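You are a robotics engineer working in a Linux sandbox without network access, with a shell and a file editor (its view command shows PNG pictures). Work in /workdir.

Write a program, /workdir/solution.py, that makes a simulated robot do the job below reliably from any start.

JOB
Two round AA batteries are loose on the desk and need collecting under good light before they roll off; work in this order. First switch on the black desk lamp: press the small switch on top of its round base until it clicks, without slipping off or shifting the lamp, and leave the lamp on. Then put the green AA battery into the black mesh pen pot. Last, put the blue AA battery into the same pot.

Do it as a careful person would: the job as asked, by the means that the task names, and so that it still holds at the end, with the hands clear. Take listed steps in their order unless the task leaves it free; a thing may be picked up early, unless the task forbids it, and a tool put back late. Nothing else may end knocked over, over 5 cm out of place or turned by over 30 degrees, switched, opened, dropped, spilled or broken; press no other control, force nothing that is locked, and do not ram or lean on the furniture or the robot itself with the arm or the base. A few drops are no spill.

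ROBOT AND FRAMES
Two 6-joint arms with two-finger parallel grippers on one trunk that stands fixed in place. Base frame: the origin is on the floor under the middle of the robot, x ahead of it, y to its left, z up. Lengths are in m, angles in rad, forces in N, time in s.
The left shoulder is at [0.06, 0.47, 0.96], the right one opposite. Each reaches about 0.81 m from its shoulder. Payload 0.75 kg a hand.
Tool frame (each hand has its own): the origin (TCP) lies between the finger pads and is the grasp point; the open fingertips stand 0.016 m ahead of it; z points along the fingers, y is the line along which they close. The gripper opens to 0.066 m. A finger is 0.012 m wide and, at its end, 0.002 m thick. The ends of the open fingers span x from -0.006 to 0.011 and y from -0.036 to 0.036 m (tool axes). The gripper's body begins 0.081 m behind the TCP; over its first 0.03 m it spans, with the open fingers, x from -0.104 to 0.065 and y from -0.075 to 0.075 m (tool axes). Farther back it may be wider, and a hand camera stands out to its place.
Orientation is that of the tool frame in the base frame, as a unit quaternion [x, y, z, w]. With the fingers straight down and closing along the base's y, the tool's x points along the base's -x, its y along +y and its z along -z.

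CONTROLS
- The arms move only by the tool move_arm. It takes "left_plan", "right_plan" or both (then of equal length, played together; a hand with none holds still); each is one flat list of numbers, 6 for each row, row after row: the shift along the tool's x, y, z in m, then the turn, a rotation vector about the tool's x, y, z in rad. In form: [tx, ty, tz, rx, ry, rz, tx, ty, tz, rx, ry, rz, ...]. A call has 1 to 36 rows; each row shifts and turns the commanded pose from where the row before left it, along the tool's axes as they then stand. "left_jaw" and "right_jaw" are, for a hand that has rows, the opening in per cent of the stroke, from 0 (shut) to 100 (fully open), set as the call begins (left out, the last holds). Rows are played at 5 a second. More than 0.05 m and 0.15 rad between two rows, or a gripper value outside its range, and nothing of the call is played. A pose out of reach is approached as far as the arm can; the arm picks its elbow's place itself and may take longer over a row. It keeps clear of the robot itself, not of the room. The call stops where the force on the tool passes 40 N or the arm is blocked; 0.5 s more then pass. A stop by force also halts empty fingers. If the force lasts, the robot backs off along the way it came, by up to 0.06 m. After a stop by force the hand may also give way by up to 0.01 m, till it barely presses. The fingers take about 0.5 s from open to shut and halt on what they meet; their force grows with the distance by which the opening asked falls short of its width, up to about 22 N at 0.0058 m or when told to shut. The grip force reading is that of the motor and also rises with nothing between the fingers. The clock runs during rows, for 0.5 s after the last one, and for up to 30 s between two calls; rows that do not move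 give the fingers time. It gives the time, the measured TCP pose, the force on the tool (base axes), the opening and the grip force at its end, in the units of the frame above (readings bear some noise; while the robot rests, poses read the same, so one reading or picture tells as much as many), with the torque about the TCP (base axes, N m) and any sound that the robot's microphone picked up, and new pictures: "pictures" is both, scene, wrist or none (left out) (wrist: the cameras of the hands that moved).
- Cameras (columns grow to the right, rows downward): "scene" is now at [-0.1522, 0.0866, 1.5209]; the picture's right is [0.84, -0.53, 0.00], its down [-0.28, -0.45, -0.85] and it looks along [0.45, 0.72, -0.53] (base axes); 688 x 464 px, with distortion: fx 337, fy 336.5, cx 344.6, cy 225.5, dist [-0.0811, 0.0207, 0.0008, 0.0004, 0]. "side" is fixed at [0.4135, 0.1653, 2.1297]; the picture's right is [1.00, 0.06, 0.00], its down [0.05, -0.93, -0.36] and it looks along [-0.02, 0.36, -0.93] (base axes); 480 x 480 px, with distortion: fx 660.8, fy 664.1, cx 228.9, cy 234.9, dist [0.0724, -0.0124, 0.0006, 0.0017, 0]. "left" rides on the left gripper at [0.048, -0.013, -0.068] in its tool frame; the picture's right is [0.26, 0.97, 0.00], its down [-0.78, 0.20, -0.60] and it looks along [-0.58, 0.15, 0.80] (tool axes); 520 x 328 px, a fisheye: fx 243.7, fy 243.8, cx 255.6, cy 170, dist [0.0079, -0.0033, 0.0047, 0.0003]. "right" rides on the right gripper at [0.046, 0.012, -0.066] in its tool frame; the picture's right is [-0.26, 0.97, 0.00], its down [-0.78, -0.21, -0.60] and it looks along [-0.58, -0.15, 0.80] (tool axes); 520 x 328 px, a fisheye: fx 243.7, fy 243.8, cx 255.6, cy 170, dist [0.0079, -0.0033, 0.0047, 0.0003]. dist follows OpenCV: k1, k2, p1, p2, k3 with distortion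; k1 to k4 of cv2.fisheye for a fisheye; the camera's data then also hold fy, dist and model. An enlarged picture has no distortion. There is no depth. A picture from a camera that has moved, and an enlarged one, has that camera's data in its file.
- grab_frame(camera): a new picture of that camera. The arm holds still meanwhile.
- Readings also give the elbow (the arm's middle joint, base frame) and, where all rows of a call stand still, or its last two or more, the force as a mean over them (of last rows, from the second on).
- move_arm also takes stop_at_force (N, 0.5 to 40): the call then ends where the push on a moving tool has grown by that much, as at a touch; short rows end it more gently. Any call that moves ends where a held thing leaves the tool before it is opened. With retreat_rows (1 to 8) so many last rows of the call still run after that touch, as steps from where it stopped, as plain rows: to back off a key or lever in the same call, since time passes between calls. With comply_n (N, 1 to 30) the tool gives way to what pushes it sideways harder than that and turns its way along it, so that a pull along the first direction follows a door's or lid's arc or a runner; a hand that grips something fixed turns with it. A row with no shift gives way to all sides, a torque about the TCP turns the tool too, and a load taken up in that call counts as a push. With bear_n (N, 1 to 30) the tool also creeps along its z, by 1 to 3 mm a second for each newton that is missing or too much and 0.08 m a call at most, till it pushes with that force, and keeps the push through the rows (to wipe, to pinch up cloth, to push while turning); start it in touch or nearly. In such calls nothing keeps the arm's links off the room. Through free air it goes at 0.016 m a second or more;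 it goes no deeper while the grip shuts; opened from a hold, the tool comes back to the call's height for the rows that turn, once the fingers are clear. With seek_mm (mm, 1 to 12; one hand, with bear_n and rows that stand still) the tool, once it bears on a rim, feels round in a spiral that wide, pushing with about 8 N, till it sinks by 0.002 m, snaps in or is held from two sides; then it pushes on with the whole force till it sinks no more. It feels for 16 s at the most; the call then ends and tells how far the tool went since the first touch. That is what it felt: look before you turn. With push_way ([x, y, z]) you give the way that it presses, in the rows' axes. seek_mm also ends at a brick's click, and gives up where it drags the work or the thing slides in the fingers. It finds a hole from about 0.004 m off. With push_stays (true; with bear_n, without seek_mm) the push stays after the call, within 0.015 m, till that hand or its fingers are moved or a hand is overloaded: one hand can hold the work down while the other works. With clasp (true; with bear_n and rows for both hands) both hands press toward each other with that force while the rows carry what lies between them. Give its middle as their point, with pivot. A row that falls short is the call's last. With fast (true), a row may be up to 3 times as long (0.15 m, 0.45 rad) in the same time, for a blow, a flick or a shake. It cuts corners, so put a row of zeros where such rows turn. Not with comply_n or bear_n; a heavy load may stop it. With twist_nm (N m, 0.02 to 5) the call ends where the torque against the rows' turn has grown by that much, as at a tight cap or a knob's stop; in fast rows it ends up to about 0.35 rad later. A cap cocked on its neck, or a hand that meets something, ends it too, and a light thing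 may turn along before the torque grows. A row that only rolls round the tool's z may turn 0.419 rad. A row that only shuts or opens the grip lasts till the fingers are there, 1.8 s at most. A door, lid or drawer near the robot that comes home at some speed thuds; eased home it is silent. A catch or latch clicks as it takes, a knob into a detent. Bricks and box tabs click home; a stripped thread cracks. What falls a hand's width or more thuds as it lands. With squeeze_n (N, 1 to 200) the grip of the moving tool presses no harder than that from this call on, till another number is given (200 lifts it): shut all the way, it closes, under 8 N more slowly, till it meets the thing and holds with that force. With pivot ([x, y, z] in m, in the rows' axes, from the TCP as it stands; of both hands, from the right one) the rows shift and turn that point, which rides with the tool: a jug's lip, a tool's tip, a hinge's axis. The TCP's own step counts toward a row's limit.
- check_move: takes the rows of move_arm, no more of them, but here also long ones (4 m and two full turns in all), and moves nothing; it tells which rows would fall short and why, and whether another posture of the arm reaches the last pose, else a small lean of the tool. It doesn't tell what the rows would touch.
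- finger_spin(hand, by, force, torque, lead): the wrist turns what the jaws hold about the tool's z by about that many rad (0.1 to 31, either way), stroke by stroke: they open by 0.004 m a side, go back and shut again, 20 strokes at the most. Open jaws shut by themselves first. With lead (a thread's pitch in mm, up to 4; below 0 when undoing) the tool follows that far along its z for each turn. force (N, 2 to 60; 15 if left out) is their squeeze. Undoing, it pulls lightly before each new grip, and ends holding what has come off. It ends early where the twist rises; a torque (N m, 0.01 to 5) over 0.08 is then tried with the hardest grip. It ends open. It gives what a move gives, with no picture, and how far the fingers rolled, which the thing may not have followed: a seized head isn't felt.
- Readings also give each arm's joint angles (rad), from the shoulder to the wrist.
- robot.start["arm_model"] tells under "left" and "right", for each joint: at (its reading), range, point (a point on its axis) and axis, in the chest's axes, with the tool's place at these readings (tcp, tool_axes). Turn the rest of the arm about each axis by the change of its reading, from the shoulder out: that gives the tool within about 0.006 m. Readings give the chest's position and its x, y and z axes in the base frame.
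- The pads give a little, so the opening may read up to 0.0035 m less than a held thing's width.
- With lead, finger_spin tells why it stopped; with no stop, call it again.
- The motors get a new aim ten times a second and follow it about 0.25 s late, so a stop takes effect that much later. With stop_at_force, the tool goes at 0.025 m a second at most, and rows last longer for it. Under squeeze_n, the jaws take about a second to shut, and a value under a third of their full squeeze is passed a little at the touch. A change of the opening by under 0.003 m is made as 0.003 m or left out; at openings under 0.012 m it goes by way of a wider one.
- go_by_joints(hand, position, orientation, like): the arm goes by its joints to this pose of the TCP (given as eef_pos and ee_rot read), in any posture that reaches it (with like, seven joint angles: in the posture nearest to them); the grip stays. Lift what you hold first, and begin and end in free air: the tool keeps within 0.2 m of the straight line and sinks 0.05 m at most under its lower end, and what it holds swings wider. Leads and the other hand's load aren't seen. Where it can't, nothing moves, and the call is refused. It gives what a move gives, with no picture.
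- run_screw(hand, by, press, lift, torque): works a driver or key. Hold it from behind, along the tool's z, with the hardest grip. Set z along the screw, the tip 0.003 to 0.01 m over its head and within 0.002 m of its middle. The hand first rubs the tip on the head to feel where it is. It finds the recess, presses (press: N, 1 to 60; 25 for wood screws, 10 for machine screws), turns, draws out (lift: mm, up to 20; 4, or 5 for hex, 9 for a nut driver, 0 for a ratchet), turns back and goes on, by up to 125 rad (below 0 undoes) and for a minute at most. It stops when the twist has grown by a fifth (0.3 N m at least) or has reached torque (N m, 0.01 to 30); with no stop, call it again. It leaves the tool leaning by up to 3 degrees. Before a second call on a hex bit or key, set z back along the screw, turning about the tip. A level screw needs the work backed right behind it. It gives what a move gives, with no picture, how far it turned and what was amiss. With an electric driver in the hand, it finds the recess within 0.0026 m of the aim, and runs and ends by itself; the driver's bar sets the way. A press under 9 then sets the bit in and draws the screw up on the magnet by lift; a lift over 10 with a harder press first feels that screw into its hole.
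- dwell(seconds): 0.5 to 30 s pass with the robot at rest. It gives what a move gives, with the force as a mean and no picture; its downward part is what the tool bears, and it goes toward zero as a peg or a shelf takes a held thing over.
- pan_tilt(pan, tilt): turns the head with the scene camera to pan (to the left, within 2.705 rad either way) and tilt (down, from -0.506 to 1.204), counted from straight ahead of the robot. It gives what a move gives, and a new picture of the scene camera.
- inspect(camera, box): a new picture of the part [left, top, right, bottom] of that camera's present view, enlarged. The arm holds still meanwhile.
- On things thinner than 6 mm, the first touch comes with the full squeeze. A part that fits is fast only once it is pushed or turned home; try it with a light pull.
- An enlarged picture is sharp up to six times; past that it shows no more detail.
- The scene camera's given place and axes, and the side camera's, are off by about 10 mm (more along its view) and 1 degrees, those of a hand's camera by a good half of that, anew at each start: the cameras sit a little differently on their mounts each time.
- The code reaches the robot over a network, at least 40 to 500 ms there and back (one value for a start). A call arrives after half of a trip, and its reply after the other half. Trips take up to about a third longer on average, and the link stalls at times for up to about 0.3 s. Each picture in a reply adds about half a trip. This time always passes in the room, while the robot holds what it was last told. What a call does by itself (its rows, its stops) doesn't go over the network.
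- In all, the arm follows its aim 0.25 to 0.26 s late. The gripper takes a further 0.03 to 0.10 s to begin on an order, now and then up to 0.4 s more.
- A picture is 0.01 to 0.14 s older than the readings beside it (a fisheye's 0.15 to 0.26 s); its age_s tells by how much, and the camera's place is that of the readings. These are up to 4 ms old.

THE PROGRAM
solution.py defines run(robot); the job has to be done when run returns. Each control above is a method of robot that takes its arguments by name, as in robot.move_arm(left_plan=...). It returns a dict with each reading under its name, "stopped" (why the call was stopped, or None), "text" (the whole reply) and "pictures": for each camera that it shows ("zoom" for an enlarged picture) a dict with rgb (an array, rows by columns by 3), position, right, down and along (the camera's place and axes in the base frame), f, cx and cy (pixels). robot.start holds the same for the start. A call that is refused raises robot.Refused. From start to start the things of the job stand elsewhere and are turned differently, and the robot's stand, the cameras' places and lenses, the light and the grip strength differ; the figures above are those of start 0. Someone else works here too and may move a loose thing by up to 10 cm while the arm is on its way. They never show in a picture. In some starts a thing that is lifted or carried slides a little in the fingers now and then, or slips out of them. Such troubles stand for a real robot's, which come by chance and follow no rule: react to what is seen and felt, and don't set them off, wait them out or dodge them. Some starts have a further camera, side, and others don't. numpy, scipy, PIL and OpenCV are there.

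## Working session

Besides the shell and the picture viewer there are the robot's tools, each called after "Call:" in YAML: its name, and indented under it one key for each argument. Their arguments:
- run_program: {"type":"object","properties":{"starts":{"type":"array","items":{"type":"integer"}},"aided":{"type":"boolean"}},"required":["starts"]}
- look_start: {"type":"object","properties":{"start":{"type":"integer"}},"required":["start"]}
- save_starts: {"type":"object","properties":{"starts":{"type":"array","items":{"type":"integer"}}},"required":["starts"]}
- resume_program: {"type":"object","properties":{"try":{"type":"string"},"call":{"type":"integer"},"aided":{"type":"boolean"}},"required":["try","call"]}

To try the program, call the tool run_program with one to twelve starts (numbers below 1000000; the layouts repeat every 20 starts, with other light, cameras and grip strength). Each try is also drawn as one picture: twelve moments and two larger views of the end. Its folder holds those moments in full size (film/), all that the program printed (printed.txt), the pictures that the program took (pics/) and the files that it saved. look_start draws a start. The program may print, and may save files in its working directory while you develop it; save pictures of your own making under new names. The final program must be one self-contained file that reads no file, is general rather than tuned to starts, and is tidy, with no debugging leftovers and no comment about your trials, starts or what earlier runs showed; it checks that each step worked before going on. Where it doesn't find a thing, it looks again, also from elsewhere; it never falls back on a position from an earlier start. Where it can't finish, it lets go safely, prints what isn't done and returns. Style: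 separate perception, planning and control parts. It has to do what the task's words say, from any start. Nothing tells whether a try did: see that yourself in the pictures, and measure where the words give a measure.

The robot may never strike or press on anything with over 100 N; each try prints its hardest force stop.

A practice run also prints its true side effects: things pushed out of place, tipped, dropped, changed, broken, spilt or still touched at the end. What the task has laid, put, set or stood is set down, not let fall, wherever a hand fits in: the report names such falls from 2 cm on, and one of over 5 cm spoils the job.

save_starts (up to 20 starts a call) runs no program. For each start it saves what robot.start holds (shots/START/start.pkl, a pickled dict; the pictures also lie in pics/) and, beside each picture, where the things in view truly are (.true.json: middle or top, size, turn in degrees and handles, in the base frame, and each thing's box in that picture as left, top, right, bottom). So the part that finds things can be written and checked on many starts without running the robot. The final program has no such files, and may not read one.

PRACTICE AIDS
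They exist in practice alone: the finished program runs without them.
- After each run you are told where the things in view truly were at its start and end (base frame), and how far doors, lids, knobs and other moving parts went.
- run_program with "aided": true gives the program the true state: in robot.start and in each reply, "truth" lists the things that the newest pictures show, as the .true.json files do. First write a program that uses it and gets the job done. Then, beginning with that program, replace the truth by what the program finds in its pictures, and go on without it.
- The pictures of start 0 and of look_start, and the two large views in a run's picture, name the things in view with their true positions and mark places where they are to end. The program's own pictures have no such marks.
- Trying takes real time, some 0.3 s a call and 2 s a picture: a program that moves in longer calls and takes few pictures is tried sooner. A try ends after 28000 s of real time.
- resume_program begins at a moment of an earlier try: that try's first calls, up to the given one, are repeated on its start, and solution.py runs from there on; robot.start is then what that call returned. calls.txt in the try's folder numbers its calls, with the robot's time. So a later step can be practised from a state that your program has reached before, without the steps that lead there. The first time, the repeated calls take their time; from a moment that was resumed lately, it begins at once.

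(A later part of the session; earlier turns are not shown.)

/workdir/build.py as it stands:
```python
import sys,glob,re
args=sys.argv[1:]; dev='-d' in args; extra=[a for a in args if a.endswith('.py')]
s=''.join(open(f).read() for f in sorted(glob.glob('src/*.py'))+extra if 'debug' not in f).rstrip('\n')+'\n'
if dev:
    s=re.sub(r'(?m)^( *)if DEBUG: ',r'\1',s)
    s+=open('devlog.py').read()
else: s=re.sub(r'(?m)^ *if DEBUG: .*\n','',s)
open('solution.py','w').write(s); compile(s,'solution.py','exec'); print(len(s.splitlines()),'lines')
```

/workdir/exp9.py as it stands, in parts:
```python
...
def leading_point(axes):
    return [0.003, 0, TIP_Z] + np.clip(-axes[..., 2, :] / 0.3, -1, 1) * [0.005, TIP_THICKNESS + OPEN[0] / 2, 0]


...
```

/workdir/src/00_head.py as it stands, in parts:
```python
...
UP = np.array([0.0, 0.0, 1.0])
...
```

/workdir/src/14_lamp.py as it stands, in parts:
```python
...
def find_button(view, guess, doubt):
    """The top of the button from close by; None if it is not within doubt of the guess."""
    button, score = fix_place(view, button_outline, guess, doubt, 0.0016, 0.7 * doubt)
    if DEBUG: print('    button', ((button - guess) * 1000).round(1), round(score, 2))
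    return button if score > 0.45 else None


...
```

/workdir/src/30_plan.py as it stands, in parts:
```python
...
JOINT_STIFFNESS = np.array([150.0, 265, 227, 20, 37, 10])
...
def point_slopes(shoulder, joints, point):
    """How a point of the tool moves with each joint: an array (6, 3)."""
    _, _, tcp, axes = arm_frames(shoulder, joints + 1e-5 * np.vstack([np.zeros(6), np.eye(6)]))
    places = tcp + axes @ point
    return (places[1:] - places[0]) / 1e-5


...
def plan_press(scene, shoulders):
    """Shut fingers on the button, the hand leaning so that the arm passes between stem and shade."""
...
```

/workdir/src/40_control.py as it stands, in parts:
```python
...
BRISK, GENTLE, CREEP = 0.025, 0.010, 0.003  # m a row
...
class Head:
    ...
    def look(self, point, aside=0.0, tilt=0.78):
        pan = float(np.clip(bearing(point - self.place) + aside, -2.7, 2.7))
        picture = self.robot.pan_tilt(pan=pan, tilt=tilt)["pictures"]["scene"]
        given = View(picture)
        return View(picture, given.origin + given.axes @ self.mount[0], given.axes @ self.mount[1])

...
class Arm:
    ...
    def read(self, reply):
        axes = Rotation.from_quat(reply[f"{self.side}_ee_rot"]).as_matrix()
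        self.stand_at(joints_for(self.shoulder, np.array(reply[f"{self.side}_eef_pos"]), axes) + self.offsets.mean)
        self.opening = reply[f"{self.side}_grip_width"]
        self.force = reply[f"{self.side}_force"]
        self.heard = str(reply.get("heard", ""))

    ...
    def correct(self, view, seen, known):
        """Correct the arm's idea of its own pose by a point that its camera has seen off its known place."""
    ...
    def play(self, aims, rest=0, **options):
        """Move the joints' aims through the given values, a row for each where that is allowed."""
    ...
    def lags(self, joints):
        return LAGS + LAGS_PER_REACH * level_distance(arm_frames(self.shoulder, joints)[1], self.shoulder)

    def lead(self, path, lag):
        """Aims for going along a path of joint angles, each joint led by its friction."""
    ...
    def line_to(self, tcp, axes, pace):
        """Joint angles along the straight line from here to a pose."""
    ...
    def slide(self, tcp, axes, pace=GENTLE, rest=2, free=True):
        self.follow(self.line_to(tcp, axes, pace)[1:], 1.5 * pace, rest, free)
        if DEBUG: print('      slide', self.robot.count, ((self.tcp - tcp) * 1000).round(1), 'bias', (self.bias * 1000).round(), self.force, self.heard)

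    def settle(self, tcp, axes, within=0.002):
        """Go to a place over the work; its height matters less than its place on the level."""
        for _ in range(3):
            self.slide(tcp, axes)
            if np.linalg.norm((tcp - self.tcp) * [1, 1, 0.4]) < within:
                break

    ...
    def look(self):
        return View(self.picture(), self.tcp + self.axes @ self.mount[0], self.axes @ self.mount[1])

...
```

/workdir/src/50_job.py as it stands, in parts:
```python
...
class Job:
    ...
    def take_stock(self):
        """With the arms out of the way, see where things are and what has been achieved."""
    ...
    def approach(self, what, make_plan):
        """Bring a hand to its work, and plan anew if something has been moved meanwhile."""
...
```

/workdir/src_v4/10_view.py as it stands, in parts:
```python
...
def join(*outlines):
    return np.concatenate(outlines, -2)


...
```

```bash
cd /workdir && cat > exp15.py <<'EOF'


COUNT = 120


def run(robot):
    job = Job(robot)
    job.take_stock()
    random = np.random.default_rng(3)
    arm, plan = job.approach("the lamp's switch", lambda: plan_press(job.scene, job.shoulders))
    button = job.scene.lamp.button
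    point = leading_point(plan.axes)
    out, forces = {}, {}
    def truth():
        return np.array([t['centre'] for t in robot.last_truth if t['name'] == 'desk lamp switch'][0])
    def tip():
        return (arm.tcp + arm.axes @ point - button) * 1000
    for doubt, step in ((0.04, plan.hover), (0.015, 0.013 * UP), (0.007, 0.011 * UP)):
        view = arm.look()
        seen = find_button(view, button, doubt)
        if seen is not None:
            arm.correct(view, seen, button)
        arm.settle(plan.tcp + step, plan.axes, within=0.004)
    was = truth()
    for i in range(COUNT + 1):
        try:
            if i % 4 == 0 and i:
                arm.look()
                shift = (truth() - was) * [1, 1, 0]
                out[style].append("|%d " % round(1000 * np.linalg.norm(shift)))
                was, button, plan.tcp = truth(), button + shift, plan.tcp + shift
                arm.settle(plan.tcp + 0.011 * UP, plan.axes, within=0.003)
            if i == COUNT:
                break
            style = i // 4 % 3
            tcp = plan.tcp - 0.001 * UP + random.uniform(-0.001, 0.001, 3)
            path = arm.line_to(tcp, plan.axes, CREEP)
            down = arm.lead(path, arm.aim - arm.joints)
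            newton = point_slopes(arm.shoulder, path[-1], point) @ -UP / JOINT_STIFFNESS
            outer = newton * [0, 0, 1, 1, 1, 1]
            inner = newton - outer
            arm.play(down)
            force = 0
            while "click" not in arm.heard and force < 10:
                force += 0.5 if style == 2 else 1
                arm.play([down[-1] + force * newton], 1)
            low, lowf = tip(), arm.force
            eased = path[-1] + arm.bias + np.where(newton < 0, *arm.lags(path[-1]))
            if style == 0:
                arm.play([down[-1]] + [eased - f * outer for f in (0, 2, 4, 6)])
            else:
                arm.play([eased - 7 * inner - f * outer for f in (0, 1, 2, 3)])
            up, again = tip(), "click" in arm.heard
            n = 0
            while tip()[2] < 2 and n < 6:
                n += 1
                arm.play([arm.aim - 2 * outer], 1)
            print("press", style, force, 'low', low.round(1), lowf, 'up', up.round(1), n, tip().round(1), arm.force)
            out.setdefault(style, []).append("C" if again else str(n) if n else "m" if force >= 10 else ".")
            forces.setdefault(style, []).append([force, low[2], up[2]])
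            arm.settle(plan.tcp + 0.011 * UP, plan.axes, within=0.003)
        except Trouble as t:
            print("Done STOP", style, i)
            arm.slide(plan.tcp + 0.012 * UP, plan.axes)
    for s, r in out.items():
        print("Done", s, "".join(r), np.mean(forces[s], 0).round(1))
EOF
cat devlog.py | head -70; python3 build.py -d exp15.py
```

```text
class Logged:
    def __init__(self, robot):
        import pickle
        self._robot, self._file, self._pickle = robot, open("log.pkl", "wb"), pickle
        self.start, self.Refused, self.truth, self.count = robot.start, robot.Refused, {}, 0
        self._note("start", {}, robot.start)

    def _note(self, name, kwargs, reply):
        slim = dict(reply)
        slim["pictures"] = {c: {k: v for k, v in p.items() if k != "rgb"} for c, p in reply.get("pictures", {}).items()}
        if "truth" in slim:
            slim["truth"] = [t for t in slim["truth"] if not t["name"].endswith(" key")]
            self.last_truth = slim["truth"]
        self._pickle.dump((name, kwargs, slim), self._file)
        self._file.flush()

    def __getattr__(self, name):
        def call(**kwargs):
            reply = getattr(self._robot, name)(**kwargs)
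            self.count += 1
            self.last = reply
            self._note(name, kwargs, reply)
            return reply
        return call


_run = run


def run(robot):
    np.set_printoptions(precision=4, suppress=True, linewidth=200)
    import contextlib, io
    with open("debug.txt", "w", buffering=1) as f, contextlib.redirect_stdout(f):
        _run(Logged(robot))
    print("".join(l for l in open("debug.txt") if l.startswith(("Not done", "Trouble", "Done"))), end="")


def _recorded(name):
    import pickle
    inner = globals()[name]

    def call(view, *args):
        result = inner(view, *args)
        state = {k: v for k, v in vars(view).items() if k not in ("rgb", "grey", "_smooth")}
        state["png"] = cv2.imencode(".png", view.rgb.astype("u1"))[1]
        plain = lambda a: vars(a) if isinstance(a, Cell) else a
        with open("seen.pkl", "ab") as f:
            pickle.dump((name, state, [plain(a) for a in args], plain(result)), f)
        return result
    globals()[name] = call


for _name in ("find_mouth", "find_button", "held_cell"):
    _recorded(_name)
1702 lines
```

Call:
run_program:
  starts: [121,101,140,127,160,69]
  aided: true

```text
start 121: the program ran to its end; ended at 1703 s after 1286 calls; force stops 3, the hardest at 40 N; side effects: none; picture: runs/049_start121/film.png
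truly, at the start (base frame, m): desk lamp switch middle [0.517, -0.177, 0.782], slid to -0.0 (shut 0.0, open 0.002); rechargeable cell middle [0.32, 0.079, 0.767], turned 99.0 degrees; pen pot middle [0.493, 0.063, 0.809], turned -119.0 degrees; rechargeable cell middle [0.386, 0.014, 0.767], turned -48.0 degrees; desk lamp middle [0.47, -0.249, 0.988], turned 0.0 degrees; notebook middle [0.61, 0.24, 0.766], turned -2.0 degrees
truly, at the end (base frame, m): desk lamp switch middle [0.561, -0.157, 0.782], slid to -0.0 (shut 0.0, open 0.002); rechargeable cell middle [0.32, 0.079, 0.767], turned 99.0 degrees; pen pot middle [0.493, 0.063, 0.809], turned -119.0 degrees; rechargeable cell middle [0.386, 0.014, 0.767], turned -48.0 degrees; desk lamp middle [0.504, -0.222, 0.988], turned -8.0 degrees; space key middle [0.777, -0.274, 0.784], slid to -0.0 (shut 0.0, open 0.004); opt key middle [0.8, -0.216, 0.784], slid to -0.0 (shut 0.0, open 0.004); alt key middle [0.809, -0.194, 0.784], slid to -0.0 (shut 0.0, open 0.004); menu key middle [0.757, -0.324, 0.784], slid to -0.0 (shut 0.0, open 0.004); water bowl middle [0.71, 0.053, 0.786], turned -90.0 degrees; m key middle [0.787, -0.3, 0.784], slid to -0.0 (shut 0.0, open 0.004); control key middle [0.827, -0.15, 0.784], slid to -0.0 (shut 0.0, open 0.004); comma key middle [0.78, -0.318, 0.784], slid to -0.0 (shut 0.0, open 0.004); dot key middle [0.773, -0.336, 0.784], slid to -0.0 (shut 0.0, open 0.004); left key middle [0.735, -0.382, 0.784], slid to -0.0 (shut 0.0, open 0.004); slash key middle [0.766, -0.354, 0.784], slid to -0.0 (shut 0.0, open 0.004)
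truly, parts that move: desk lamp switch slides from 0 (shut) to 2 (open) mm: -0 at the start, -0 to 2 on the way, -0 at the end; left key slides from 0 (shut) to 4 (open) mm: -0 at the start, -0 to -0 on the way, -0 at the end; menu key slides from 0 (shut) to 4 (open) mm: -0 at the start, -0 to -0 on the way, -0 at the end; down key slides from 0 (shut) to 4 (open) mm: -0 at the start, -0 to -0 on the way, -0 at the end; space key slides from 0 (shut) to 4 (open) mm: -0 at the start, -0 to -0 on the way, -0 at the end; slash key slides from 0 (shut) to 4 (open) mm: -0 at the start, -0 to -0 on the way, -0 at the end; right shift key slides from 0 (shut) to 4 (open) mm: -0 at the start, -0 to -0 on the way, -0 at the end; dot key slides from 0 (shut) to 4 (open) mm: -0 at the start, -0 to -0 on the way, -0 at the end
Done STOP 2 34
Done STOP 2 35
Done STOP 1 40
Done 0 ....|0 .3.4|3 1.3.|1 ....|0 4...|2 ....|0 5...|4 1.2.|5 ...4|4 1..4|5  [ 4.6 -4.1  3.6]
Done 1 ....|0 ..4.|3 ....|0 2..|7 ..4.|4 .56.|6 ...4|1 ....|0 ..5.|1 ....|0  [ 4.6 -4.3  8. ]
Done 2 ....|0 3...|7 ..|9 ....|0 .4..|6 ..5.|3 ....|0 ....|0 ..45|6 ...5|1  [ 4.5 -4.   8.7]

start 101: the program ran to its end; ended at 1397 s after 1066 calls; force stops 1, the hardest at 40 N; side effects: none; picture: runs/049_start101/film.png
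truly, at the start (base frame, m): desk lamp switch middle [0.517, -0.177, 0.782], slid to -0.0 (shut 0.0, open 0.002); rechargeable cell middle [0.32, 0.079, 0.767], turned 99.0 degrees; pen pot middle [0.493, 0.063, 0.809], turned -119.0 degrees; rechargeable cell middle [0.386, 0.014, 0.767], turned -48.0 degrees; desk lamp middle [0.47, -0.249, 0.988], turned 0.0 degrees; notebook middle [0.61, 0.24, 0.766], turned -2.0 degrees
truly, at the end (base frame, m): desk lamp switch middle [0.516, -0.19, 0.782], slid to -0.0 (shut 0.0, open 0.002); rechargeable cell middle [0.32, 0.079, 0.767], turned 99.0 degrees; pen pot middle [0.493, 0.063, 0.809], turned -119.0 degrees; rechargeable cell middle [0.386, 0.014, 0.767], turned -48.0 degrees; desk lamp middle [0.462, -0.256, 0.988], turned -6.0 degrees; menu key middle [0.757, -0.324, 0.784], slid to -0.0 (shut 0.0, open 0.004); space key middle [0.778, -0.273, 0.784], slid to -0.0 (shut 0.0, open 0.004); fn key middle [0.75, -0.342, 0.784], slid to -0.0 (shut 0.0, open 0.004); right control key middle [0.743, -0.36, 0.784], slid to -0.0 (shut 0.0, open 0.004); left key middle [0.735, -0.382, 0.784], slid to -0.0 (shut 0.0, open 0.004); opt key middle [0.8, -0.216, 0.784], slid to -0.0 (shut 0.0, open 0.004); down key middle [0.728, -0.4, 0.784], slid to -0.0 (shut 0.0, open 0.004); comma key middle [0.78, -0.318, 0.784], slid to -0.0 (shut 0.0, open 0.004); right key middle [0.721, -0.417, 0.784], slid to -0.0 (shut 0.0, open 0.004); right shift key middle [0.757, -0.378, 0.784], slid to -0.0 (shut 0.0, open 0.004); l key middle [0.795, -0.334, 0.783], slid to -0.0 (shut 0.0, open 0.004)
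truly, parts that move: desk lamp switch slides from 0 (shut) to 2 (open) mm: -0 at the start, -0 to 2 on the way, -0 at the end; right control key slides from 0 (shut) to 4 (open) mm: -0 at the start, -0 to -0 on the way, -0 at the end; fn key slides from 0 (shut) to 4 (open) mm: -0 at the start, -0 to -0 on the way, -0 at the end; left key slides from 0 (shut) to 4 (open) mm: -0 at the start, -0 to -0 on the way, -0 at the end; menu key slides from 0 (shut) to 4 (open) mm: -0 at the start, -0 to -0 on the way, -0 at the end; down key slides from 0 (shut) to 4 (open) mm: -0 at the start, -0 to -0 on the way, -0 at the end; right key slides from 0 (shut) to 4 (open) mm: -0 at the start, -0 to -0 on the way, -0 at the end; space key slides from 0 (shut) to 4 (open) mm: -0 at the start, -0 to -0 on the way, -0 at the end
Done STOP 2 23
Done 0 ....|0 ....|0 ....|0 ....|0 ....|0 ....|0 ....|0 ....|0 ..3.|2 ....|0  [ 4.  -2.3  5.6]
Done 1 ....|0 ....|0 ...3|2 ....|0 ....|0 .3..|1 ....|0 ....|0 ....|0 .2..|1  [ 4.  -2.4  9.6]
Done 2 ....|0 ...|5 ...3|2 ....|0 ....|0 ....|0 ....|0 ....|0 ...4|1 ....|0  [ 3.3 -2.1  9.5]

start 140: the program ran to its end; ended at 1011 s after 846 calls; force stops 0; side effects: none; picture: runs/049_start140/film.png
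truly, at the start (base frame, m): desk lamp switch middle [0.632, 0.594, 0.782], slid to -0.0 (shut 0.0, open 0.002); rechargeable cell middle [0.265, 0.822, 0.767], turned 158.0 degrees; pen pot middle [0.479, 0.771, 0.809], turned 79.0 degrees; rechargeable cell middle [0.411, 0.555, 0.767], turned 103.0 degrees
truly, at the end (base frame, m): desk lamp switch middle [0.632, 0.594, 0.782], slid to -0.0 (shut 0.0, open 0.002); rechargeable cell middle [0.265, 0.822, 0.767], turned 158.0 degrees; pen pot middle [0.479, 0.771, 0.809], turned 79.0 degrees; rechargeable cell middle [0.411, 0.555, 0.767], turned 103.0 degrees; desk lamp middle [0.65, 0.51, 0.988], turned 45.0 degrees; space key middle [0.885, 0.71, 0.784], slid to -0.0 (shut 0.0, open 0.004); opt key middle [0.86, 0.767, 0.784], slid to -0.0 (shut 0.0, open 0.004); alt key middle [0.85, 0.789, 0.784], slid to -0.0 (shut 0.0, open 0.004); v key middle [0.888, 0.75, 0.784], slid to -0.0 (shut 0.0, open 0.004); c key middle [0.88, 0.768, 0.784], slid to -0.0 (shut 0.0, open 0.004); sys key middle [0.841, 0.811, 0.784], slid to -0.0 (shut 0.0, open 0.004); x key middle [0.873, 0.785, 0.784], slid to -0.0 (shut 0.0, open 0.004); water bowl middle [0.606, 0.893, 0.786], turned -45.0 degrees; control key middle [0.831, 0.832, 0.784], slid to -0.0 (shut 0.0, open 0.004); z key middle [0.865, 0.803, 0.784], slid to -0.0 (shut 0.0, open 0.004); d key middle [0.894, 0.784, 0.783], slid to -0.0 (shut 0.0, open 0.004)
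truly, parts that move: desk lamp switch slides from 0 (shut) to 2 (open) mm: -0 at the start, -0 to 2 on the way, -0 at the end; space key slides from 0 (shut) to 4 (open) mm: -0 at the start, -0 to -0 on the way, -0 at the end; opt key slides from 0 (shut) to 4 (open) mm: -0 at the start, -0 to -0 on the way, -0 at the end; v key slides from 0 (shut) to 4 (open) mm: -0 at the start, -0 to -0 on the way, -0 at the end; alt key slides from 0 (shut) to 4 (open) mm: -0 at the start, -0 to -0 on the way, -0 at the end; c key slides from 0 (shut) to 4 (open) mm: -0 at the start, -0 to -0 on the way, -0 at the end; sys key slides from 0 (shut) to 4 (open) mm: -0 at the start, -0 to -0 on the way, -0 at the end; x key slides from 0 (shut) to 4 (open) mm: -0 at the start, -0 to -0 on the way, -0 at the end
Done 0 ....|0 ....|0 ....|0 ....|0 ....|0 ....|0 ....|0 ....|0 ....|0 ....|0  [ 2.5 -1.8  9.5]
Done 1 ....|0 ....|0 ....|0 ....|0 ....|0 ....|0 ....|0 ....|0 ....|0 ....|0  [ 2.6 -1.7 13.1]
Done 2 ....|0 ....|0 ....|0 ....|0 ....|0 ....|0 ....|0 ....|0 ....|0 ....|0  [ 2.2 -1.6 13.2]

start 127: the program ran to its end; ended at 1299 s after 1076 calls; force stops 0; side effects: lamp was pushed out of place; picture: runs/049_start127/film.png
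truly, at the start (base frame, m): desk lamp switch middle [0.467, -0.177, 0.782], slid to -0.0 (shut 0.0, open 0.002); rechargeable cell middle [0.404, 0.139, 0.767], turned -90.0 degrees; pen pot middle [0.493, 0.059, 0.809], turned -6.0 degrees; rechargeable cell middle [0.357, 0.078, 0.767], turned 176.0 degrees; desk lamp middle [0.42, -0.249, 0.988], turned 0.0 degrees; notebook middle [0.56, 0.24, 0.766], turned -2.0 degrees
truly, at the end (base frame, m): desk lamp switch middle [0.492, -0.139, 0.782], slid to -0.0 (shut 0.0, open 0.002); rechargeable cell middle [0.404, 0.139, 0.767], turned -90.0 degrees; pen pot middle [0.493, 0.059, 0.809], turned -6.0 degrees; rechargeable cell middle [0.357, 0.078, 0.767], turned 176.0 degrees; desk lamp middle [0.468, -0.222, 0.988], turned 17.0 degrees; water bowl middle [0.66, 0.053, 0.786], turned -90.0 degrees; space key middle [0.728, -0.273, 0.784], slid to -0.0 (shut 0.0, open 0.004); opt key middle [0.75, -0.216, 0.784], slid to -0.0 (shut 0.0, open 0.004); alt key middle [0.759, -0.194, 0.784], slid to -0.0 (shut 0.0, open 0.004); menu key middle [0.707, -0.324, 0.784], slid to -0.0 (shut 0.0, open 0.004); fn key middle [0.7, -0.342, 0.784], slid to -0.0 (shut 0.0, open 0.004); c key middle [0.765, -0.229, 0.784], slid to -0.0 (shut 0.0, open 0.004); right control key middle [0.693, -0.36, 0.784], slid to -0.0 (shut 0.0, open 0.004); comma key middle [0.73, -0.318, 0.784], slid to -0.0 (shut 0.0, open 0.004); dot key middle [0.723, -0.336, 0.784], slid to -0.0 (shut 0.0, open 0.004); import key middle [0.786, -0.125, 0.784], slid to -0.0 (shut 0.0, open 0.004)
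truly, parts that move: desk lamp switch slides from 0 (shut) to 2 (open) mm: -0 at the start, -0 to 2 on the way, -0 at the end; right control key slides from 0 (shut) to 4 (open) mm: -0 at the start, -0 to -0 on the way, -0 at the end; fn key slides from 0 (shut) to 4 (open) mm: -0 at the start, -0 to -0 on the way, -0 at the end; left key slides from 0 (shut) to 4 (open) mm: -0 at the start, -0 to -0 on the way, -0 at the end; menu key slides from 0 (shut) to 4 (open) mm: -0 at the start, -0 to -0 on the way, -0 at the end; down key slides from 0 (shut) to 4 (open) mm: -0 at the start, -0 to -0 on the way, -0 at the end; right key slides from 0 (shut) to 4 (open) mm: -0 at the start, -0 to -0 on the way, -0 at the end; space key slides from 0 (shut) to 4 (open) mm: -0 at the start, -0 to -0 on the way, -0 at the end
Done 0 3...|3 ....|0 ....|0 ....|0 ....|0 ....|0 ....|0 ....|0 3mmm|8 ....|0  [ 3.8 -4.3  5. ]
Done 1 .4.m|7 ....|0 ....|0 4.mm|8 ....|0 ....|0 ...4|7 ....|0 ....|0 ....|0  [ 3.9 -4.5  8.7]
Done 2 ....|0 ....|0 ....|0 ....|1 4mmm|8 ....|0 ....|0 ....|0 ....|0 ...4|7  [ 3.5 -4.3  9.1]

start 160: the program ran to its end; ended at 1196 s after 893 calls; force stops 0; side effects: none; picture: runs/049_start160/film.png
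truly, at the start (base frame, m): desk lamp switch middle [0.632, 0.594, 0.782], slid to -0.0 (shut 0.0, open 0.002); rechargeable cell middle [0.265, 0.822, 0.767], turned 158.0 degrees; pen pot middle [0.479, 0.771, 0.809], turned 79.0 degrees; rechargeable cell middle [0.411, 0.555, 0.767], turned 103.0 degrees; desk lamp middle [0.65, 0.51, 0.988], turned 45.0 degrees
truly, at the end (base frame, m): desk lamp switch middle [0.633, 0.593, 0.782], slid to -0.0 (shut 0.0, open 0.002); rechargeable cell middle [0.265, 0.822, 0.767], turned 158.0 degrees; pen pot middle [0.479, 0.771, 0.809], turned 79.0 degrees; rechargeable cell middle [0.411, 0.555, 0.767], turned 103.0 degrees; desk lamp middle [0.65, 0.509, 0.988], turned 44.0 degrees; space key middle [0.885, 0.71, 0.784], slid to -0.0 (shut 0.0, open 0.004); menu key middle [0.906, 0.66, 0.784], slid to -0.0 (shut 0.0, open 0.004); fn key middle [0.914, 0.642, 0.784], slid to -0.0 (shut 0.0, open 0.004); right control key middle [0.921, 0.625, 0.784], slid to -0.0 (shut 0.0, open 0.004); opt key middle [0.86, 0.767, 0.784], slid to -0.0 (shut 0.0, open 0.004); left key middle [0.931, 0.603, 0.784], slid to -0.0 (shut 0.0, open 0.004); alt key middle [0.85, 0.789, 0.784], slid to -0.0 (shut 0.0, open 0.004); m key middle [0.911, 0.698, 0.784], slid to -0.0 (shut 0.0, open 0.004); n key middle [0.903, 0.715, 0.784], slid to -0.0 (shut 0.0, open 0.004); comma key middle [0.918, 0.68, 0.784], slid to -0.0 (shut 0.0, open 0.004); b key middle [0.895, 0.733, 0.784], slid to -0.0 (shut 0.0, open 0.004)
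truly, parts that move: desk lamp switch slides from 0 (shut) to 2 (open) mm: -0 at the start, -0 to 2 on the way, -0 at the end; left key slides from 0 (shut) to 4 (open) mm: -0 at the start, -0 to -0 on the way, -0 at the end; right control key slides from 0 (shut) to 4 (open) mm: -0 at the start, -0 to -0 on the way, -0 at the end; down key slides from 0 (shut) to 4 (open) mm: -0 at the start, -0 to -0 on the way, -0 at the end; fn key slides from 0 (shut) to 4 (open) mm: -0 at the start, -0 to -0 on the way, -0 at the end; right key slides from 0 (shut) to 4 (open) mm: -0 at the start, -0 to -0 on the way, -0 at the end; menu key slides from 0 (shut) to 4 (open) mm: -0 at the start, -0 to -0 on the way, -0 at the end; space key slides from 0 (shut) to 4 (open) mm: -0 at the start, -0 to -0 on the way, -0 at the end
Done 0 ....|0 ....|0 ....|0 ....|0 ....|0 ....|0 ....|0 ....|0 ....|0 ....|0  [ 2.8 -2.2  9.8]
Done 1 ....|0 ....|0 ....|0 ....|0 ....|0 ....|0 ....|0 ....|0 ....|0 ....|0  [ 2.9 -2.2 13.7]
Done 2 ....|0 ....|0 ....|0 ....|0 ....|0 ....|0 ....|0 ....|0 ....|0 ....|1  [ 2.5 -2.  13.6]

start 69: the program ran to its end; ended at 1107 s after 817 calls; force stops 0; side effects: none; picture: runs/049_start69/film.png
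truly, at the start (base frame, m): desk lamp switch middle [0.467, -0.227, 0.782], slid to -0.0 (shut 0.0, open 0.002); rechargeable cell middle [0.258, -0.002, 0.767], turned 153.0 degrees; pen pot middle [0.488, 0.041, 0.809], turned -140.0 degrees; rechargeable cell middle [0.326, 0.043, 0.767], turned -148.0 degrees; desk lamp middle [0.42, -0.299, 0.988], turned 0.0 degrees; notebook middle [0.56, 0.19, 0.766], turned -2.0 degrees; sponge middle [0.55, 0.34, 0.776]; water bowl middle [0.66, 0.003, 0.786], turned -90.0 degrees
truly, at the end (base frame, m): desk lamp switch middle [0.467, -0.227, 0.782], slid to -0.0 (shut 0.0, open 0.002); rechargeable cell middle [0.258, -0.002, 0.767], turned 153.0 degrees; pen pot middle [0.488, 0.041, 0.809], turned -140.0 degrees; rechargeable cell middle [0.326, 0.043, 0.767], turned -148.0 degrees; desk lamp middle [0.42, -0.299, 0.988], turned 0.0 degrees; space key middle [0.728, -0.323, 0.784], slid to -0.0 (shut 0.0, open 0.004); menu key middle [0.707, -0.374, 0.784], slid to -0.0 (shut 0.0, open 0.004); fn key middle [0.7, -0.392, 0.784], slid to -0.0 (shut 0.0, open 0.004); right control key middle [0.693, -0.41, 0.784], slid to -0.0 (shut 0.0, open 0.004); opt key middle [0.75, -0.266, 0.784], slid to -0.0 (shut 0.0, open 0.004); left key middle [0.685, -0.432, 0.784], slid to -0.0 (shut 0.0, open 0.004); alt key middle [0.759, -0.244, 0.784], slid to -0.0 (shut 0.0, open 0.004); m key middle [0.737, -0.35, 0.784], slid to -0.0 (shut 0.0, open 0.004); n key middle [0.744, -0.333, 0.784], slid to -0.0 (shut 0.0, open 0.004); comma key middle [0.73, -0.368, 0.784], slid to -0.0 (shut 0.0, open 0.004); b key middle [0.751, -0.315, 0.784], slid to -0.0 (shut 0.0, open 0.004)
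truly, parts that move: desk lamp switch slides from 0 (shut) to 2 (open) mm: -0 at the start, -0 to 2 on the way, -0 at the end; fn key slides from 0 (shut) to 4 (open) mm: -0 at the start, -0 to -0 on the way, -0 at the end; right control key slides from 0 (shut) to 4 (open) mm: -0 at the start, -0 to -0 on the way, -0 at the end; menu key slides from 0 (shut) to 4 (open) mm: -0 at the start, -0 to -0 on the way, -0 at the end; left key slides from 0 (shut) to 4 (open) mm: -0 at the start, -0 to -0 on the way, -0 at the end; down key slides from 0 (shut) to 4 (open) mm: -0 at the start, -0 to -0 on the way, -0 at the end; right key slides from 0 (shut) to 4 (open) mm: -0 at the start, -0 to -0 on the way, -0 at the end; space key slides from 0 (shut) to 4 (open) mm: -0 at the start, -0 to -0 on the way, -0 at the end
Done 0 ....|0 ....|0 ....|0 ....|0 ....|0 ....|0 ....|0 ....|0 ....|0 ....|0  [ 2.4 -2.1  6.2]
Done 1 ....|0 ....|0 ....|0 ....|0 ....|0 ....|0 ....|0 ....|0 ....|0 ....|0  [ 2.6 -2.   9.3]
Done 2 ....|0 ....|0 ....|0 ....|0 ....|0 ....|0 ....|0 ....|0 ....|0 ....|0  [ 2.  -1.8  9.3]
```

```bash
cd /workdir && cat > t73.py <<'EOF'
import re,sys,numpy as np,glob
np.set_printoptions(precision=1,suppress=True,linewidth=200)
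for d in sorted(glob.glob('runs/%s_start*'%sys.argv[1])):
    txt=open(d+'/debug.txt').read()
    print(d,[l for l in txt.splitlines() if l.startswith('APPROACH')][0][26:])
    for l in txt.splitlines():
        if 'button' in l or 'offsets' in l or 'mount' in l: print('   ',l.strip())
    rows=[]
    for l in txt.splitlines():
        if l.startswith('press'):
            rows.append([float(x) for x in re.findall(r'-?\d+\.?\d*',l)])
    r=np.array(rows)
    # style force low3 lowf3 up3 n tip3 f3
    c=r[:,11]>0; ok=(~c)&(r[:,1]<10)
    print('  clean',ok.sum(),'force',r[ok,1].mean().round(1),'low',r[ok,2:5].mean(0),'sd',r[ok,2:5].std(0),'F',r[ok,5:8].mean(0),'sd',r[ok,5:8].std(0))
    if c.any():
        print('  catch',c.sum(),'force',r[c,1].mean().round(1),'low',r[c,2:5].mean(0),'sd',r[c,2:5].std(0),'F',r[c,5:8].mean(0),'sd',r[c,5:8].std(0))
        for x in r[c][:14]: print('      ',x[:2],x[2:5],x[5:8],'up',x[8:11],x[11],x[12:15],x[15:])
EOF
python3 t73.py 049
```

```text
runs/049_start101  right [0.4  0.62 1.9  1.89 0.47 2.46] 0.0 0.025
    mount [ 0.0473  0.0048 -0.0625] 0.74
    button [ 19.  -11.2  13.4] 0.92
    offsets [ 0.7  0.8  0.8 -2.1  1.5  0. ] tcp moved [-14.7   6.6 -10.4]
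    button [ 0.5 -1.2 -4.1] 0.9
    offsets [ 1.   0.3  0.7 -2.9  1.1  0.9] tcp moved [-0.5  1.8  3.4]
    button [ 1.5  0.1 -0.2] 0.92
    offsets [ 1.2  0.2  0.9 -3.3  1.   0.5] tcp moved [-1.6  0.5 -0.2]
  clean 113 force 3.8 low [ 0.1 -0.6 -2.3] sd [1.7 1.4 0.5] F [-3.5 -1.4  5.7] sd [3.2 1.4 1.1]
  catch 6 force 4.0 low [-1.   0.  -2.9] sd [1.2 0.9 0.7] F [-5.  -1.8  5.7] sd [2.  0.6 0.8]
       [1. 4.] [-2.8  1.3 -2.5] [-1.1 -1.7  5.3] up [-1.5  1.1 -1.8] 3.0 [1.5 2.2 2.3] [ -2.7  -3.5 -12.3]
       [2. 4.] [-1.7 -0.3 -2. ] [-4.5 -1.1  6. ] up [ 0.2 -0.5 -1.2] 3.0 [2.4 0.2 2.5] [ -3.   -3.9 -12.3]
       [1. 3.] [-1.4  0.8 -2.4] [-4.9 -2.7  7.1] up [ 0.7  1.6 -1.5] 3.0 [1.9 2.9 2.4] [ -8.1  -5.2 -13.3]
       [0. 6.] [ 0.9 -1.5 -4. ] [-5.6 -1.   5.2] up [ 2.4 -0.6 -1.2] 3.0 [4.1 1.8 3.1] [ -9.7  -5.2 -10.7]
       [2. 3.] [-0.   0.3 -2.9] [-6.7 -2.1  4.7] up [ 1.   0.8 -1.7] 4.0 [3.7 3.5 4.1] [ -4.   -4.3 -12.7]
       [1. 4.] [-0.8 -0.4 -3.3] [-7.2 -2.4  5.8] up [ 1.5  0.5 -0.4] 2.0 [2.4 1.7 2.4] [  4.7  -0.5 -13.8]
runs/049_start121  right [0.41 0.62 1.9  1.89 0.47 2.46] 0.0 0.025
    mount [ 0.0468  0.0126 -0.073 ] 0.76
    button [ 17.2 -13.7  14.5] 0.9
    offsets [ 0.9  1.1  0.6 -1.7  1.5  0. ] tcp moved [-14.1   8.  -10.9]
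    button [ 0.4 -0.  -4.5] 0.93
    offsets [ 1.1  0.5  0.6 -2.6  1.1  0.8] tcp moved [-0.4  1.1  3.6]
    button [ 1.5 -0.5  0.2] 0.92
    offsets [ 1.2  0.4  0.7 -3.   1.   0.5] tcp moved [-1.5  0.8 -0.3]
  clean 93 force 4.5 low [-0.8 -1.2 -4. ] sd [1.6 1.2 0.9] F [-3.2 -1.3  5.9] sd [3.3 1.5 1.2]
  catch 24 force 4.9 low [-0.9 -0.3 -4.5] sd [1.5 1.1 1. ] F [-4.4 -1.6  5.7] sd [3.2 2.1 1.4]
       [0. 4.] [-0.8 -1.9 -3.7] [-5.  -3.1  6.8] up [ 1.4  0.2 -0.1] 3.0 [3.1 1.2 2.7] [-5.9 -6.5 -8.2]
       [0. 4.] [-1.3  1.3 -3.2] [-4.3 -0.8  6.2] up [ 1.4  2.4 -0.9] 4.0 [4.5 5.5 5. ] [-10.4  -7.4  -6.1]
       [1. 6.] [-1.  -0.9 -4.4] [-7.9 -4.1  6.6] up [ 1.4  0.1 -1.8] 4.0 [3.1 2.5 2.9] [ -5.8  -6.3 -11.6]
       [2. 3.] [-1.7 -0.3 -3.3] [-5.1 -3.   4.2] up [ 0.3  0.  -2.4] 3.0 [4.7 1.8 3.8] [ -3.6  -4.7 -12.2]
       [0. 3.] [ 2.1  0.  -2.8] [-3.9 -1.9  7.1] up [2.6 3.7 1.5] 1.0 [4.9 5.1 4.9] [-0.4 -1.4 -6.2]
       [0. 5.] [ 0.7 -0.9 -4.3] [ 0.  -0.9  4.2] up [ 2.   1.9 -0.7] 3.0 [3.1 3.3 3.2] [-9.7 -7.3 -6.1]
       [ 1. 10.] [ 2.  -1.6 -3. ] [2.5 3.3 2.7] up [ 3.3 -1.7 -0.4] 2.0 [ 5.3 -0.8  2.7] [ -1.   -3.1 -20.6]
       [0. 5.] [ 1.  -1.1 -3.9] [-5.2 -0.8  6.3] up [ 1.8 -0.2 -2.1] 4.0 [3.5 1.8 3.3] [ -9.4  -6.7 -10. ]
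       [1. 5.] [-2.7  0.3 -4.1] [-3.1 -2.6  4.5] up [-1.   0.6 -2.3] 4.0 [ 8.5  7.8 19.4] [ 0.8 -0.1 -7.5]
       [2. 3.] [-3.2 -0.2 -3.5] [-2.   1.1  4.5] up [-1.5  0.3 -2.3] 4.0 [1.8 2.7 3.4] [-6.7 -5.2 -9.9]
       [1. 5.] [-1.7  2.2 -4.7] [-8.  -3.7  5.9] up [ 0.1  2.4 -2.9] 5.0 [2.2 4.  3.1] [ -6.9  -5.6 -12.8]
       [1. 5.] [ 0.2 -0.3 -5.8] [-8.4 -2.8  5.7] up [ 1.9  1.1 -2.3] 6.0 [10.8  8.8 21. ] [ 0.5 -0.9 -8.2]
       [2. 5.] [-2.  -0.2 -4. ] [-1.1  0.5  7.5] up [-0.7  0.3 -2.8] 5.0 [2.  2.1 3.3] [ -3.   -4.1 -13.4]
       [0. 6.] [ 0.2  1.5 -4.5] [-1.3  2.3  4. ] up [ 0.6  1.8 -3. ] 5.0 [3.7 2.8 2.2] [-8.6 -5.8 -8.4]
runs/049_start127  right [0.51 0.53 2.12 2.44 0.44 1.8 ] 0.0 0.02
    mount [ 0.0442  0.0133 -0.0671] 0.76
    button [ 8.9 -2.6  8.5] 0.89
    offsets [ 0.4  0.4  0.5 -1.3 -0.1 -0.1] tcp moved [-6.9  1.3 -6.3]
    button [ 2.  -0.7 -1.1] 0.91
    offsets [ 0.8  0.2  0.6 -0.6 -0.5  0.8] tcp moved [-1.5  1.   0.9]
    button [ 0.7 -0.9  1. ] 0.77
    offsets [ 0.9  0.2  0.6 -0.8 -0.6  0.6] tcp moved [-0.8  0.6 -0.7]
  clean 104 force 3.2 low [-1.1 -1.4 -4.1] sd [1.3 1.  0.5] F [-3.7 -2.2  5.1] sd [3.4 1.8 1.3]
  catch 7 force 4.1 low [-1.  -1.3 -4.8] sd [0.6 1.5 0.3] F [-1.5 -0.8  3. ] sd [2.4 1.4 1.3]
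       [0. 4.] [-0.9 -3.7 -4.7] [2.9 2.  1.8] up [ 0.1 -1.4 -2. ] 3.0 [1.9 1.9 2.1] [-11.2  -5.7  -9. ]
       [1. 5.] [-0.9  0.7 -4.4] [ 1.4 -1.1  1.8] up [-0.8  0.9 -3.5] 4.0 [ 9.1  9.1 16.9] [-2.8 -1.1 -7.1]
       [1. 4.] [-1.8 -0.6 -5.1] [-3.1 -2.3  4.8] up [-0.6 -0.9 -3.3] 4.0 [ 7.8  8.9 15.9] [-2.4 -2.4 -7.2]
       [2.  3.5] [-0.1  0.3 -4.6] [-2.2 -0.8  3. ] up [ 1.  -0.1 -3.4] 4.0 [2.9 4.3 2.9] [ -4.7  -5.4 -11.6]
       [1. 4.] [-1.2 -2.6 -5.3] [-3.4 -0.2  1.8] up [-0.  -1.6 -3.5] 4.0 [11.3  9.1 17.8] [-2.8 -2.8 -7.9]
       [0. 5.] [-1.9 -2.3 -4.8] [-3.8 -2.6  5.1] up [ 0.5  0.2 -0.7] 3.0 [ 8.8  7.7 14.4] [-1.7 -2.6 -5.6]
       [2.  3.5] [-0.4 -0.6 -4.9] [-2.5 -0.9  2.5] up [ 0.3 -1.2 -3.7] 4.0 [4.2 2.2 2.8] [ -7.1  -7.3 -10.7]
runs/049_start140  left [-0.04  1.    1.03  0.87  1.17 -0.6 ] 0.0 0.03
    mount [ 0.0574 -0.0138 -0.0683] 0.78
    button [ -7.7   1.1 -18.4] 0.91
    offsets [-0.5 -0.9 -0.5  1.6  0.3  0.1] tcp moved [ 4.7 -1.6 15.1]
    button [-1.4  1.6  4.7] 0.91
    offsets [-0.9 -0.4 -0.4  2.6  0.1 -0.9] tcp moved [ 0.8 -2.8 -4.1]
    button [-2.3 -1.6  2.2] 0.7
    offsets [-0.9 -0.2 -0.4  2.7 -0.3 -0.7] tcp moved [ 1.2  0.4 -1.3]
  clean 120 force 2.4 low [ 1.1 -1.7 -1.7] sd [1.8 1.1 0.4] F [-6.4  0.1  5.6] sd [11.1  0.9  1.1]
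runs/049_start160  left [-0.06  1.    1.05  0.92  1.17 -0.65] 0.0 0.031
    mount [ 0.0456 -0.0115 -0.0618] 0.81
    button [ -5.2   4.7 -21.1] 0.91
    offsets [-0.7 -1.1 -0.5  1.3  1.   0.1] tcp moved [ 3.  -4.3 17.2]
    button [-1.   0.   6.6] 0.93
    offsets [-1.1 -0.4 -0.3  2.5  0.7 -0.7] tcp moved [ 0.5 -1.6 -6. ]
    button [-1.7 -1.9  2.4] 0.68
    offsets [-1.  -0.2 -0.4  2.5  0.3 -0.6] tcp moved [ 0.9  0.8 -1.6]
  clean 120 force 2.7 low [ 0.3 -1.8 -2.2] sd [1.9 1.3 0.5] F [-6.1  0.2  5.7] sd [11.8  1.   1.3]
runs/049_start69  right [ 0.43  0.48  2.24  2.68  0.47 -1.68] 0.0 0.025
    mount [ 0.0477  0.0208 -0.0645] 0.83
    button [-4.1 -4.6 -3.3] 0.92
    offsets [ 0.1  0.1 -0.3  0.2  0.8  0. ] tcp moved [2.4 3.  2.9]
    button [-1.6  1.6  1.3] 0.92
    offsets [-0.2  0.3 -0.4 -0.6  1.  -0.7] tcp moved [ 1.  -1.1 -0.5]
    button [-1.6 -0.3  1.9] 0.85
    offsets [-0.2  0.5 -0.6 -0.7  1.  -0.8] tcp moved [ 0.5  0.3 -0.9]
  clean 120 force 2.3 low [-0.   0.3 -2. ] sd [1.4 1.1 0.4] F [-4.7 -2.2  5.4] sd [2.5 1.6 1.2]
```

```bash
cd /workdir && cat > t74.py <<'EOF'
import pickle,sys,numpy as np
def load(d):
    out=[]
    with open(d+'/log.pkl','rb') as f:
        while True:
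            try: out.append(pickle.load(f))
            except EOFError: break
    return out
L=load(sys.argv[1]); s='right'
a,b=int(sys.argv[2]),int(sys.argv[3])
for i,(n,k,r) in enumerate(L):
    if a<=i<b and s+'_eef_pos' in r:
        print(i,n,len(k.get(s+'_plan',[]))//6,np.round(np.array(r[s+'_eef_pos'])*1000,1),r[s+'_grip_width'],r[s+'_grasp_force'],r[s+'_force'],r[s+'_ft_torque'],r.get('heard',''),r.get('stopped') or '')
EOF
grep -n "slide\|^press" runs/049_start121/debug.txt | sed -n 1,40p | cut -c1-130; grep -h "open\|jaw" exp11.py exp12.py exp13.py | head
```

```text
1:      slide 1 [-0.6  0.5 -3.7] bias [  0.   0. -13.   0.   7.   0.] [-11.5, 13.6, -8.9] 
2:      slide 2 [ 0.9 -0.2 -3.5] bias [  0.  -4. -16.  -3.  11.  -3.] [0.9, -1.0, -8.8] 
3:      slide 4 [ 0.3  0.4 -1. ] bias [ 0. -2.  2.  0. -1.  0.] [-9.0, -15.9, -10.3] 
4:      slide 5 [ 3.3  0.6 -4. ] bias [  7. -14.   4.   0.  -2.   7.] [8.1, 18.2, 7.9] 
32:      slide 34 [-2.  -1.3 -2.9] bias [-5. -5. -4. -7.  9. 12.] [-11.6, -4.6, 5.2] 
35:      slide 36 [ 1.4 -0.4  2.4] bias [ -4.  -1.  -5. -13.  10.  15.] [-9.8, -2.9, 8.1] 
38:      slide 38 [0.2 0.6 0.9] bias [-4. -1. -5. -1. 10. 11.] [-9.8, -2.9, 6.5] 
39:press 0 3 low [-0.4 -1.6 -3.5] [0.6, 0.8, 5.6] up [3.3 2.5 2.8] 0 [3.3 2.5 2.8] [0.2, 0.4, -6.7]
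40:      slide 44 [ 0.7 -0.9 -5. ] bias [  0. -15.   5.  16.   7.  -9.] [8.3, 1.9, -10.7] 
41:press 0 4 low [-2.8 -2.2 -3.2] [0.7, 0.2, 3.3] up [3.4 2.7 6.6] 0 [3.4 2.7 6.6] [-0.4, 0.2, -6.6]
42:      slide 51 [-0.4 -0.9  0.8] bias [  2. -14.   5.  -8.  -2.  18.] [10.7, 4.2, -11.2] 
43:press 0 4 low [-2.1 -2.6 -3.1] [-5.3, -3.6, 7.4] up [0.1 3.7 4.5] 0 [0.1 3.7 4.5] [1.1, 1.0, -6.4]
44:      slide 58 [-1.6 -0.5 -0.9] bias [ -1. -12.   5.  -8.   3.  17.] [12.3, 5.4, -11.5] 
45:press 0 3 low [-2.8 -2.7 -3. ] [-9.9, -3.0, 6.5] up [0.5 1.  5.3] 0 [0.5 1.  5.3] [3.8, 2.4, -8.9]
46:      slide 64 [ 0.9 -1.3  2.8] bias [ 1. -8. -2. -2.  3. 11.] [1.5, -1.8, -9.4] 
47:      slide 66 [2.5 1.4 3.6] bias [  1.  -4.  -2.  19.   3. -15.] [-6.7, -3.9, 6.3] 
48:      slide 67 [1.  0.1 1. ] bias [ 1. -3. -3. -2.  5.  9.] [1.8, 1.2, 4.9] 
49:press 1 3 low [-0.5  0.2 -2.8] [-2.0, -1.0, 7.5] up [3.8 2.7 7.8] 0 [3.8 2.7 7.8] [-0.6, -0.8, -7.3]
50:      slide 73 [-2.3 -1.6 -4.2] bias [ 1. -7. -7. -2.  6. 12.] [8.1, 2.6, -11.5] 
51:      slide 74 [2.2 0.3 1.4] bias [ 1. -7. -3. -2. 11. 10.] [2.7, 0.7, -8.2] 
52:press 1 5 low [ 0.4  0.4 -2.4] [2.8, 1.1, 4.8] up [ 5.2  4.1 11.6] 0 [ 5.2  4.1 11.6] [-0.6, 0.4, -7.5]
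53:      slide 82 [-0.4  0.5 -0.9] bias [  1. -11.   1.   9.   5.  -1.] [12.6, 4.9, -10.0] 
54:press 1 4 low [-1.  -2.2 -4. ] [-0.9, -0.4, 6.5] up [ 5.2  2.2 10.8] 0 [ 5.2  2.2 10.8] [0.2, 0.2, -6.8]
55:      slide 89 [-0.2 -1.4  1.2] bias [ 1. -7. -2.  6.  8.  2.] [11.7, 4.8, -11.3] 
56:press 1 3 low [ 1.   0.8 -3. ] [-9.3, -4.4, 6.1] up [6.4 4.  9.3] 0 [6.4 4.  9.3] [4.1, 0.9, -8.1]
57:      slide 95 [-0.4  0.2 -1. ] bias [ -1. -10.  -3.  -4.   6.  12.] [11.1, 4.7, -10.8] 
58:      slide 97 [-1.5 -0.7 -0.4] bias [ -1. -10.  -3.   7.   6.  -2.] [2.5, 1.4, -9.6] 
59:press 2 5.5 low [ 2.2 -1.3 -3.3] [-4.3, -0.7, 5.4] up [ 9.1  3.  12. ] 0 [ 9.1  3.  12. ] [5.1, 1.7, -7.3]
60:      slide 111 [ 0.6 -0.6  0.5] bias [-1. -9. -2.  9.  9. -2.] [12.1, 5.0, -11.1] 
61:press 2 5.0 low [ 0.7 -1.8 -2.9] [1.7, 0.4, 5.5] up [ 7.2  3.1 12.2] 0 [ 7.2  3.1 12.2] [1.0, 1.5, -8.4]
62:      slide 124 [0.1 0.3 0.7] bias [-1. -9. -3.  5.  2.  5.] [13.0, 4.7, -10.4] 
63:press 2 3.0 low [-0.3 -2.9 -2.9] [-5.5, -3.0, 7.0] up [5.8 1.1 9.4] 0 [5.8 1.1 9.4] [-1.3, 1.7, -9.6]
64:      slide 133 [ 1.9 -0.7 -0.8] bias [  1. -13.   4.  11.   4.  -1.] [11.5, 3.9, -11.1] 
65:press 2 3.0 low [-2.3 -0.9 -3. ] [-0.3, -0.4, 4.1] up [ 3.9  3.3 10.4] 0 [ 3.9  3.3 10.4] [-0.6, 0.0, -7.7]
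66:      slide 142 [-0.6 -1.  -0.3] bias [ -3. -11.   0.  -3.   7.  11.] [10.9, 3.9, -10.5] 
67:      slide 144 [ 1.2 -0.   1.8] bias [ -4. -11.   1.  -7.  15.  11.] [-7.6, -2.8, 0.6] 
68:press 0 6 low [-0.3 -1.6 -3.7] [0.3, -0.4, 5.9] up [2.6 4.6 7.2] 0 [2.6 4.6 7.2] [-1.8, -0.7, -7.8]
69:      slide 153 [-1.6  0.3  1.1] bias [-2. -9.  1. 12.  4. -5.] [12.8, 4.3, -10.9] 
70:press 0 4 low [-0.8 -1.9 -3.7] [-5.0, -3.1, 6.8] up [ 1.4  0.2 -0.1] 3 [3.1 1.2 2.7] [-5.9, -6.5, -8.2]
71:      slide 163 [-0.9 -1.2  0.5] bias [ -0.  -6.  -2.  19.   6. -12.] [11.0, 3.2, -11.0] 
```

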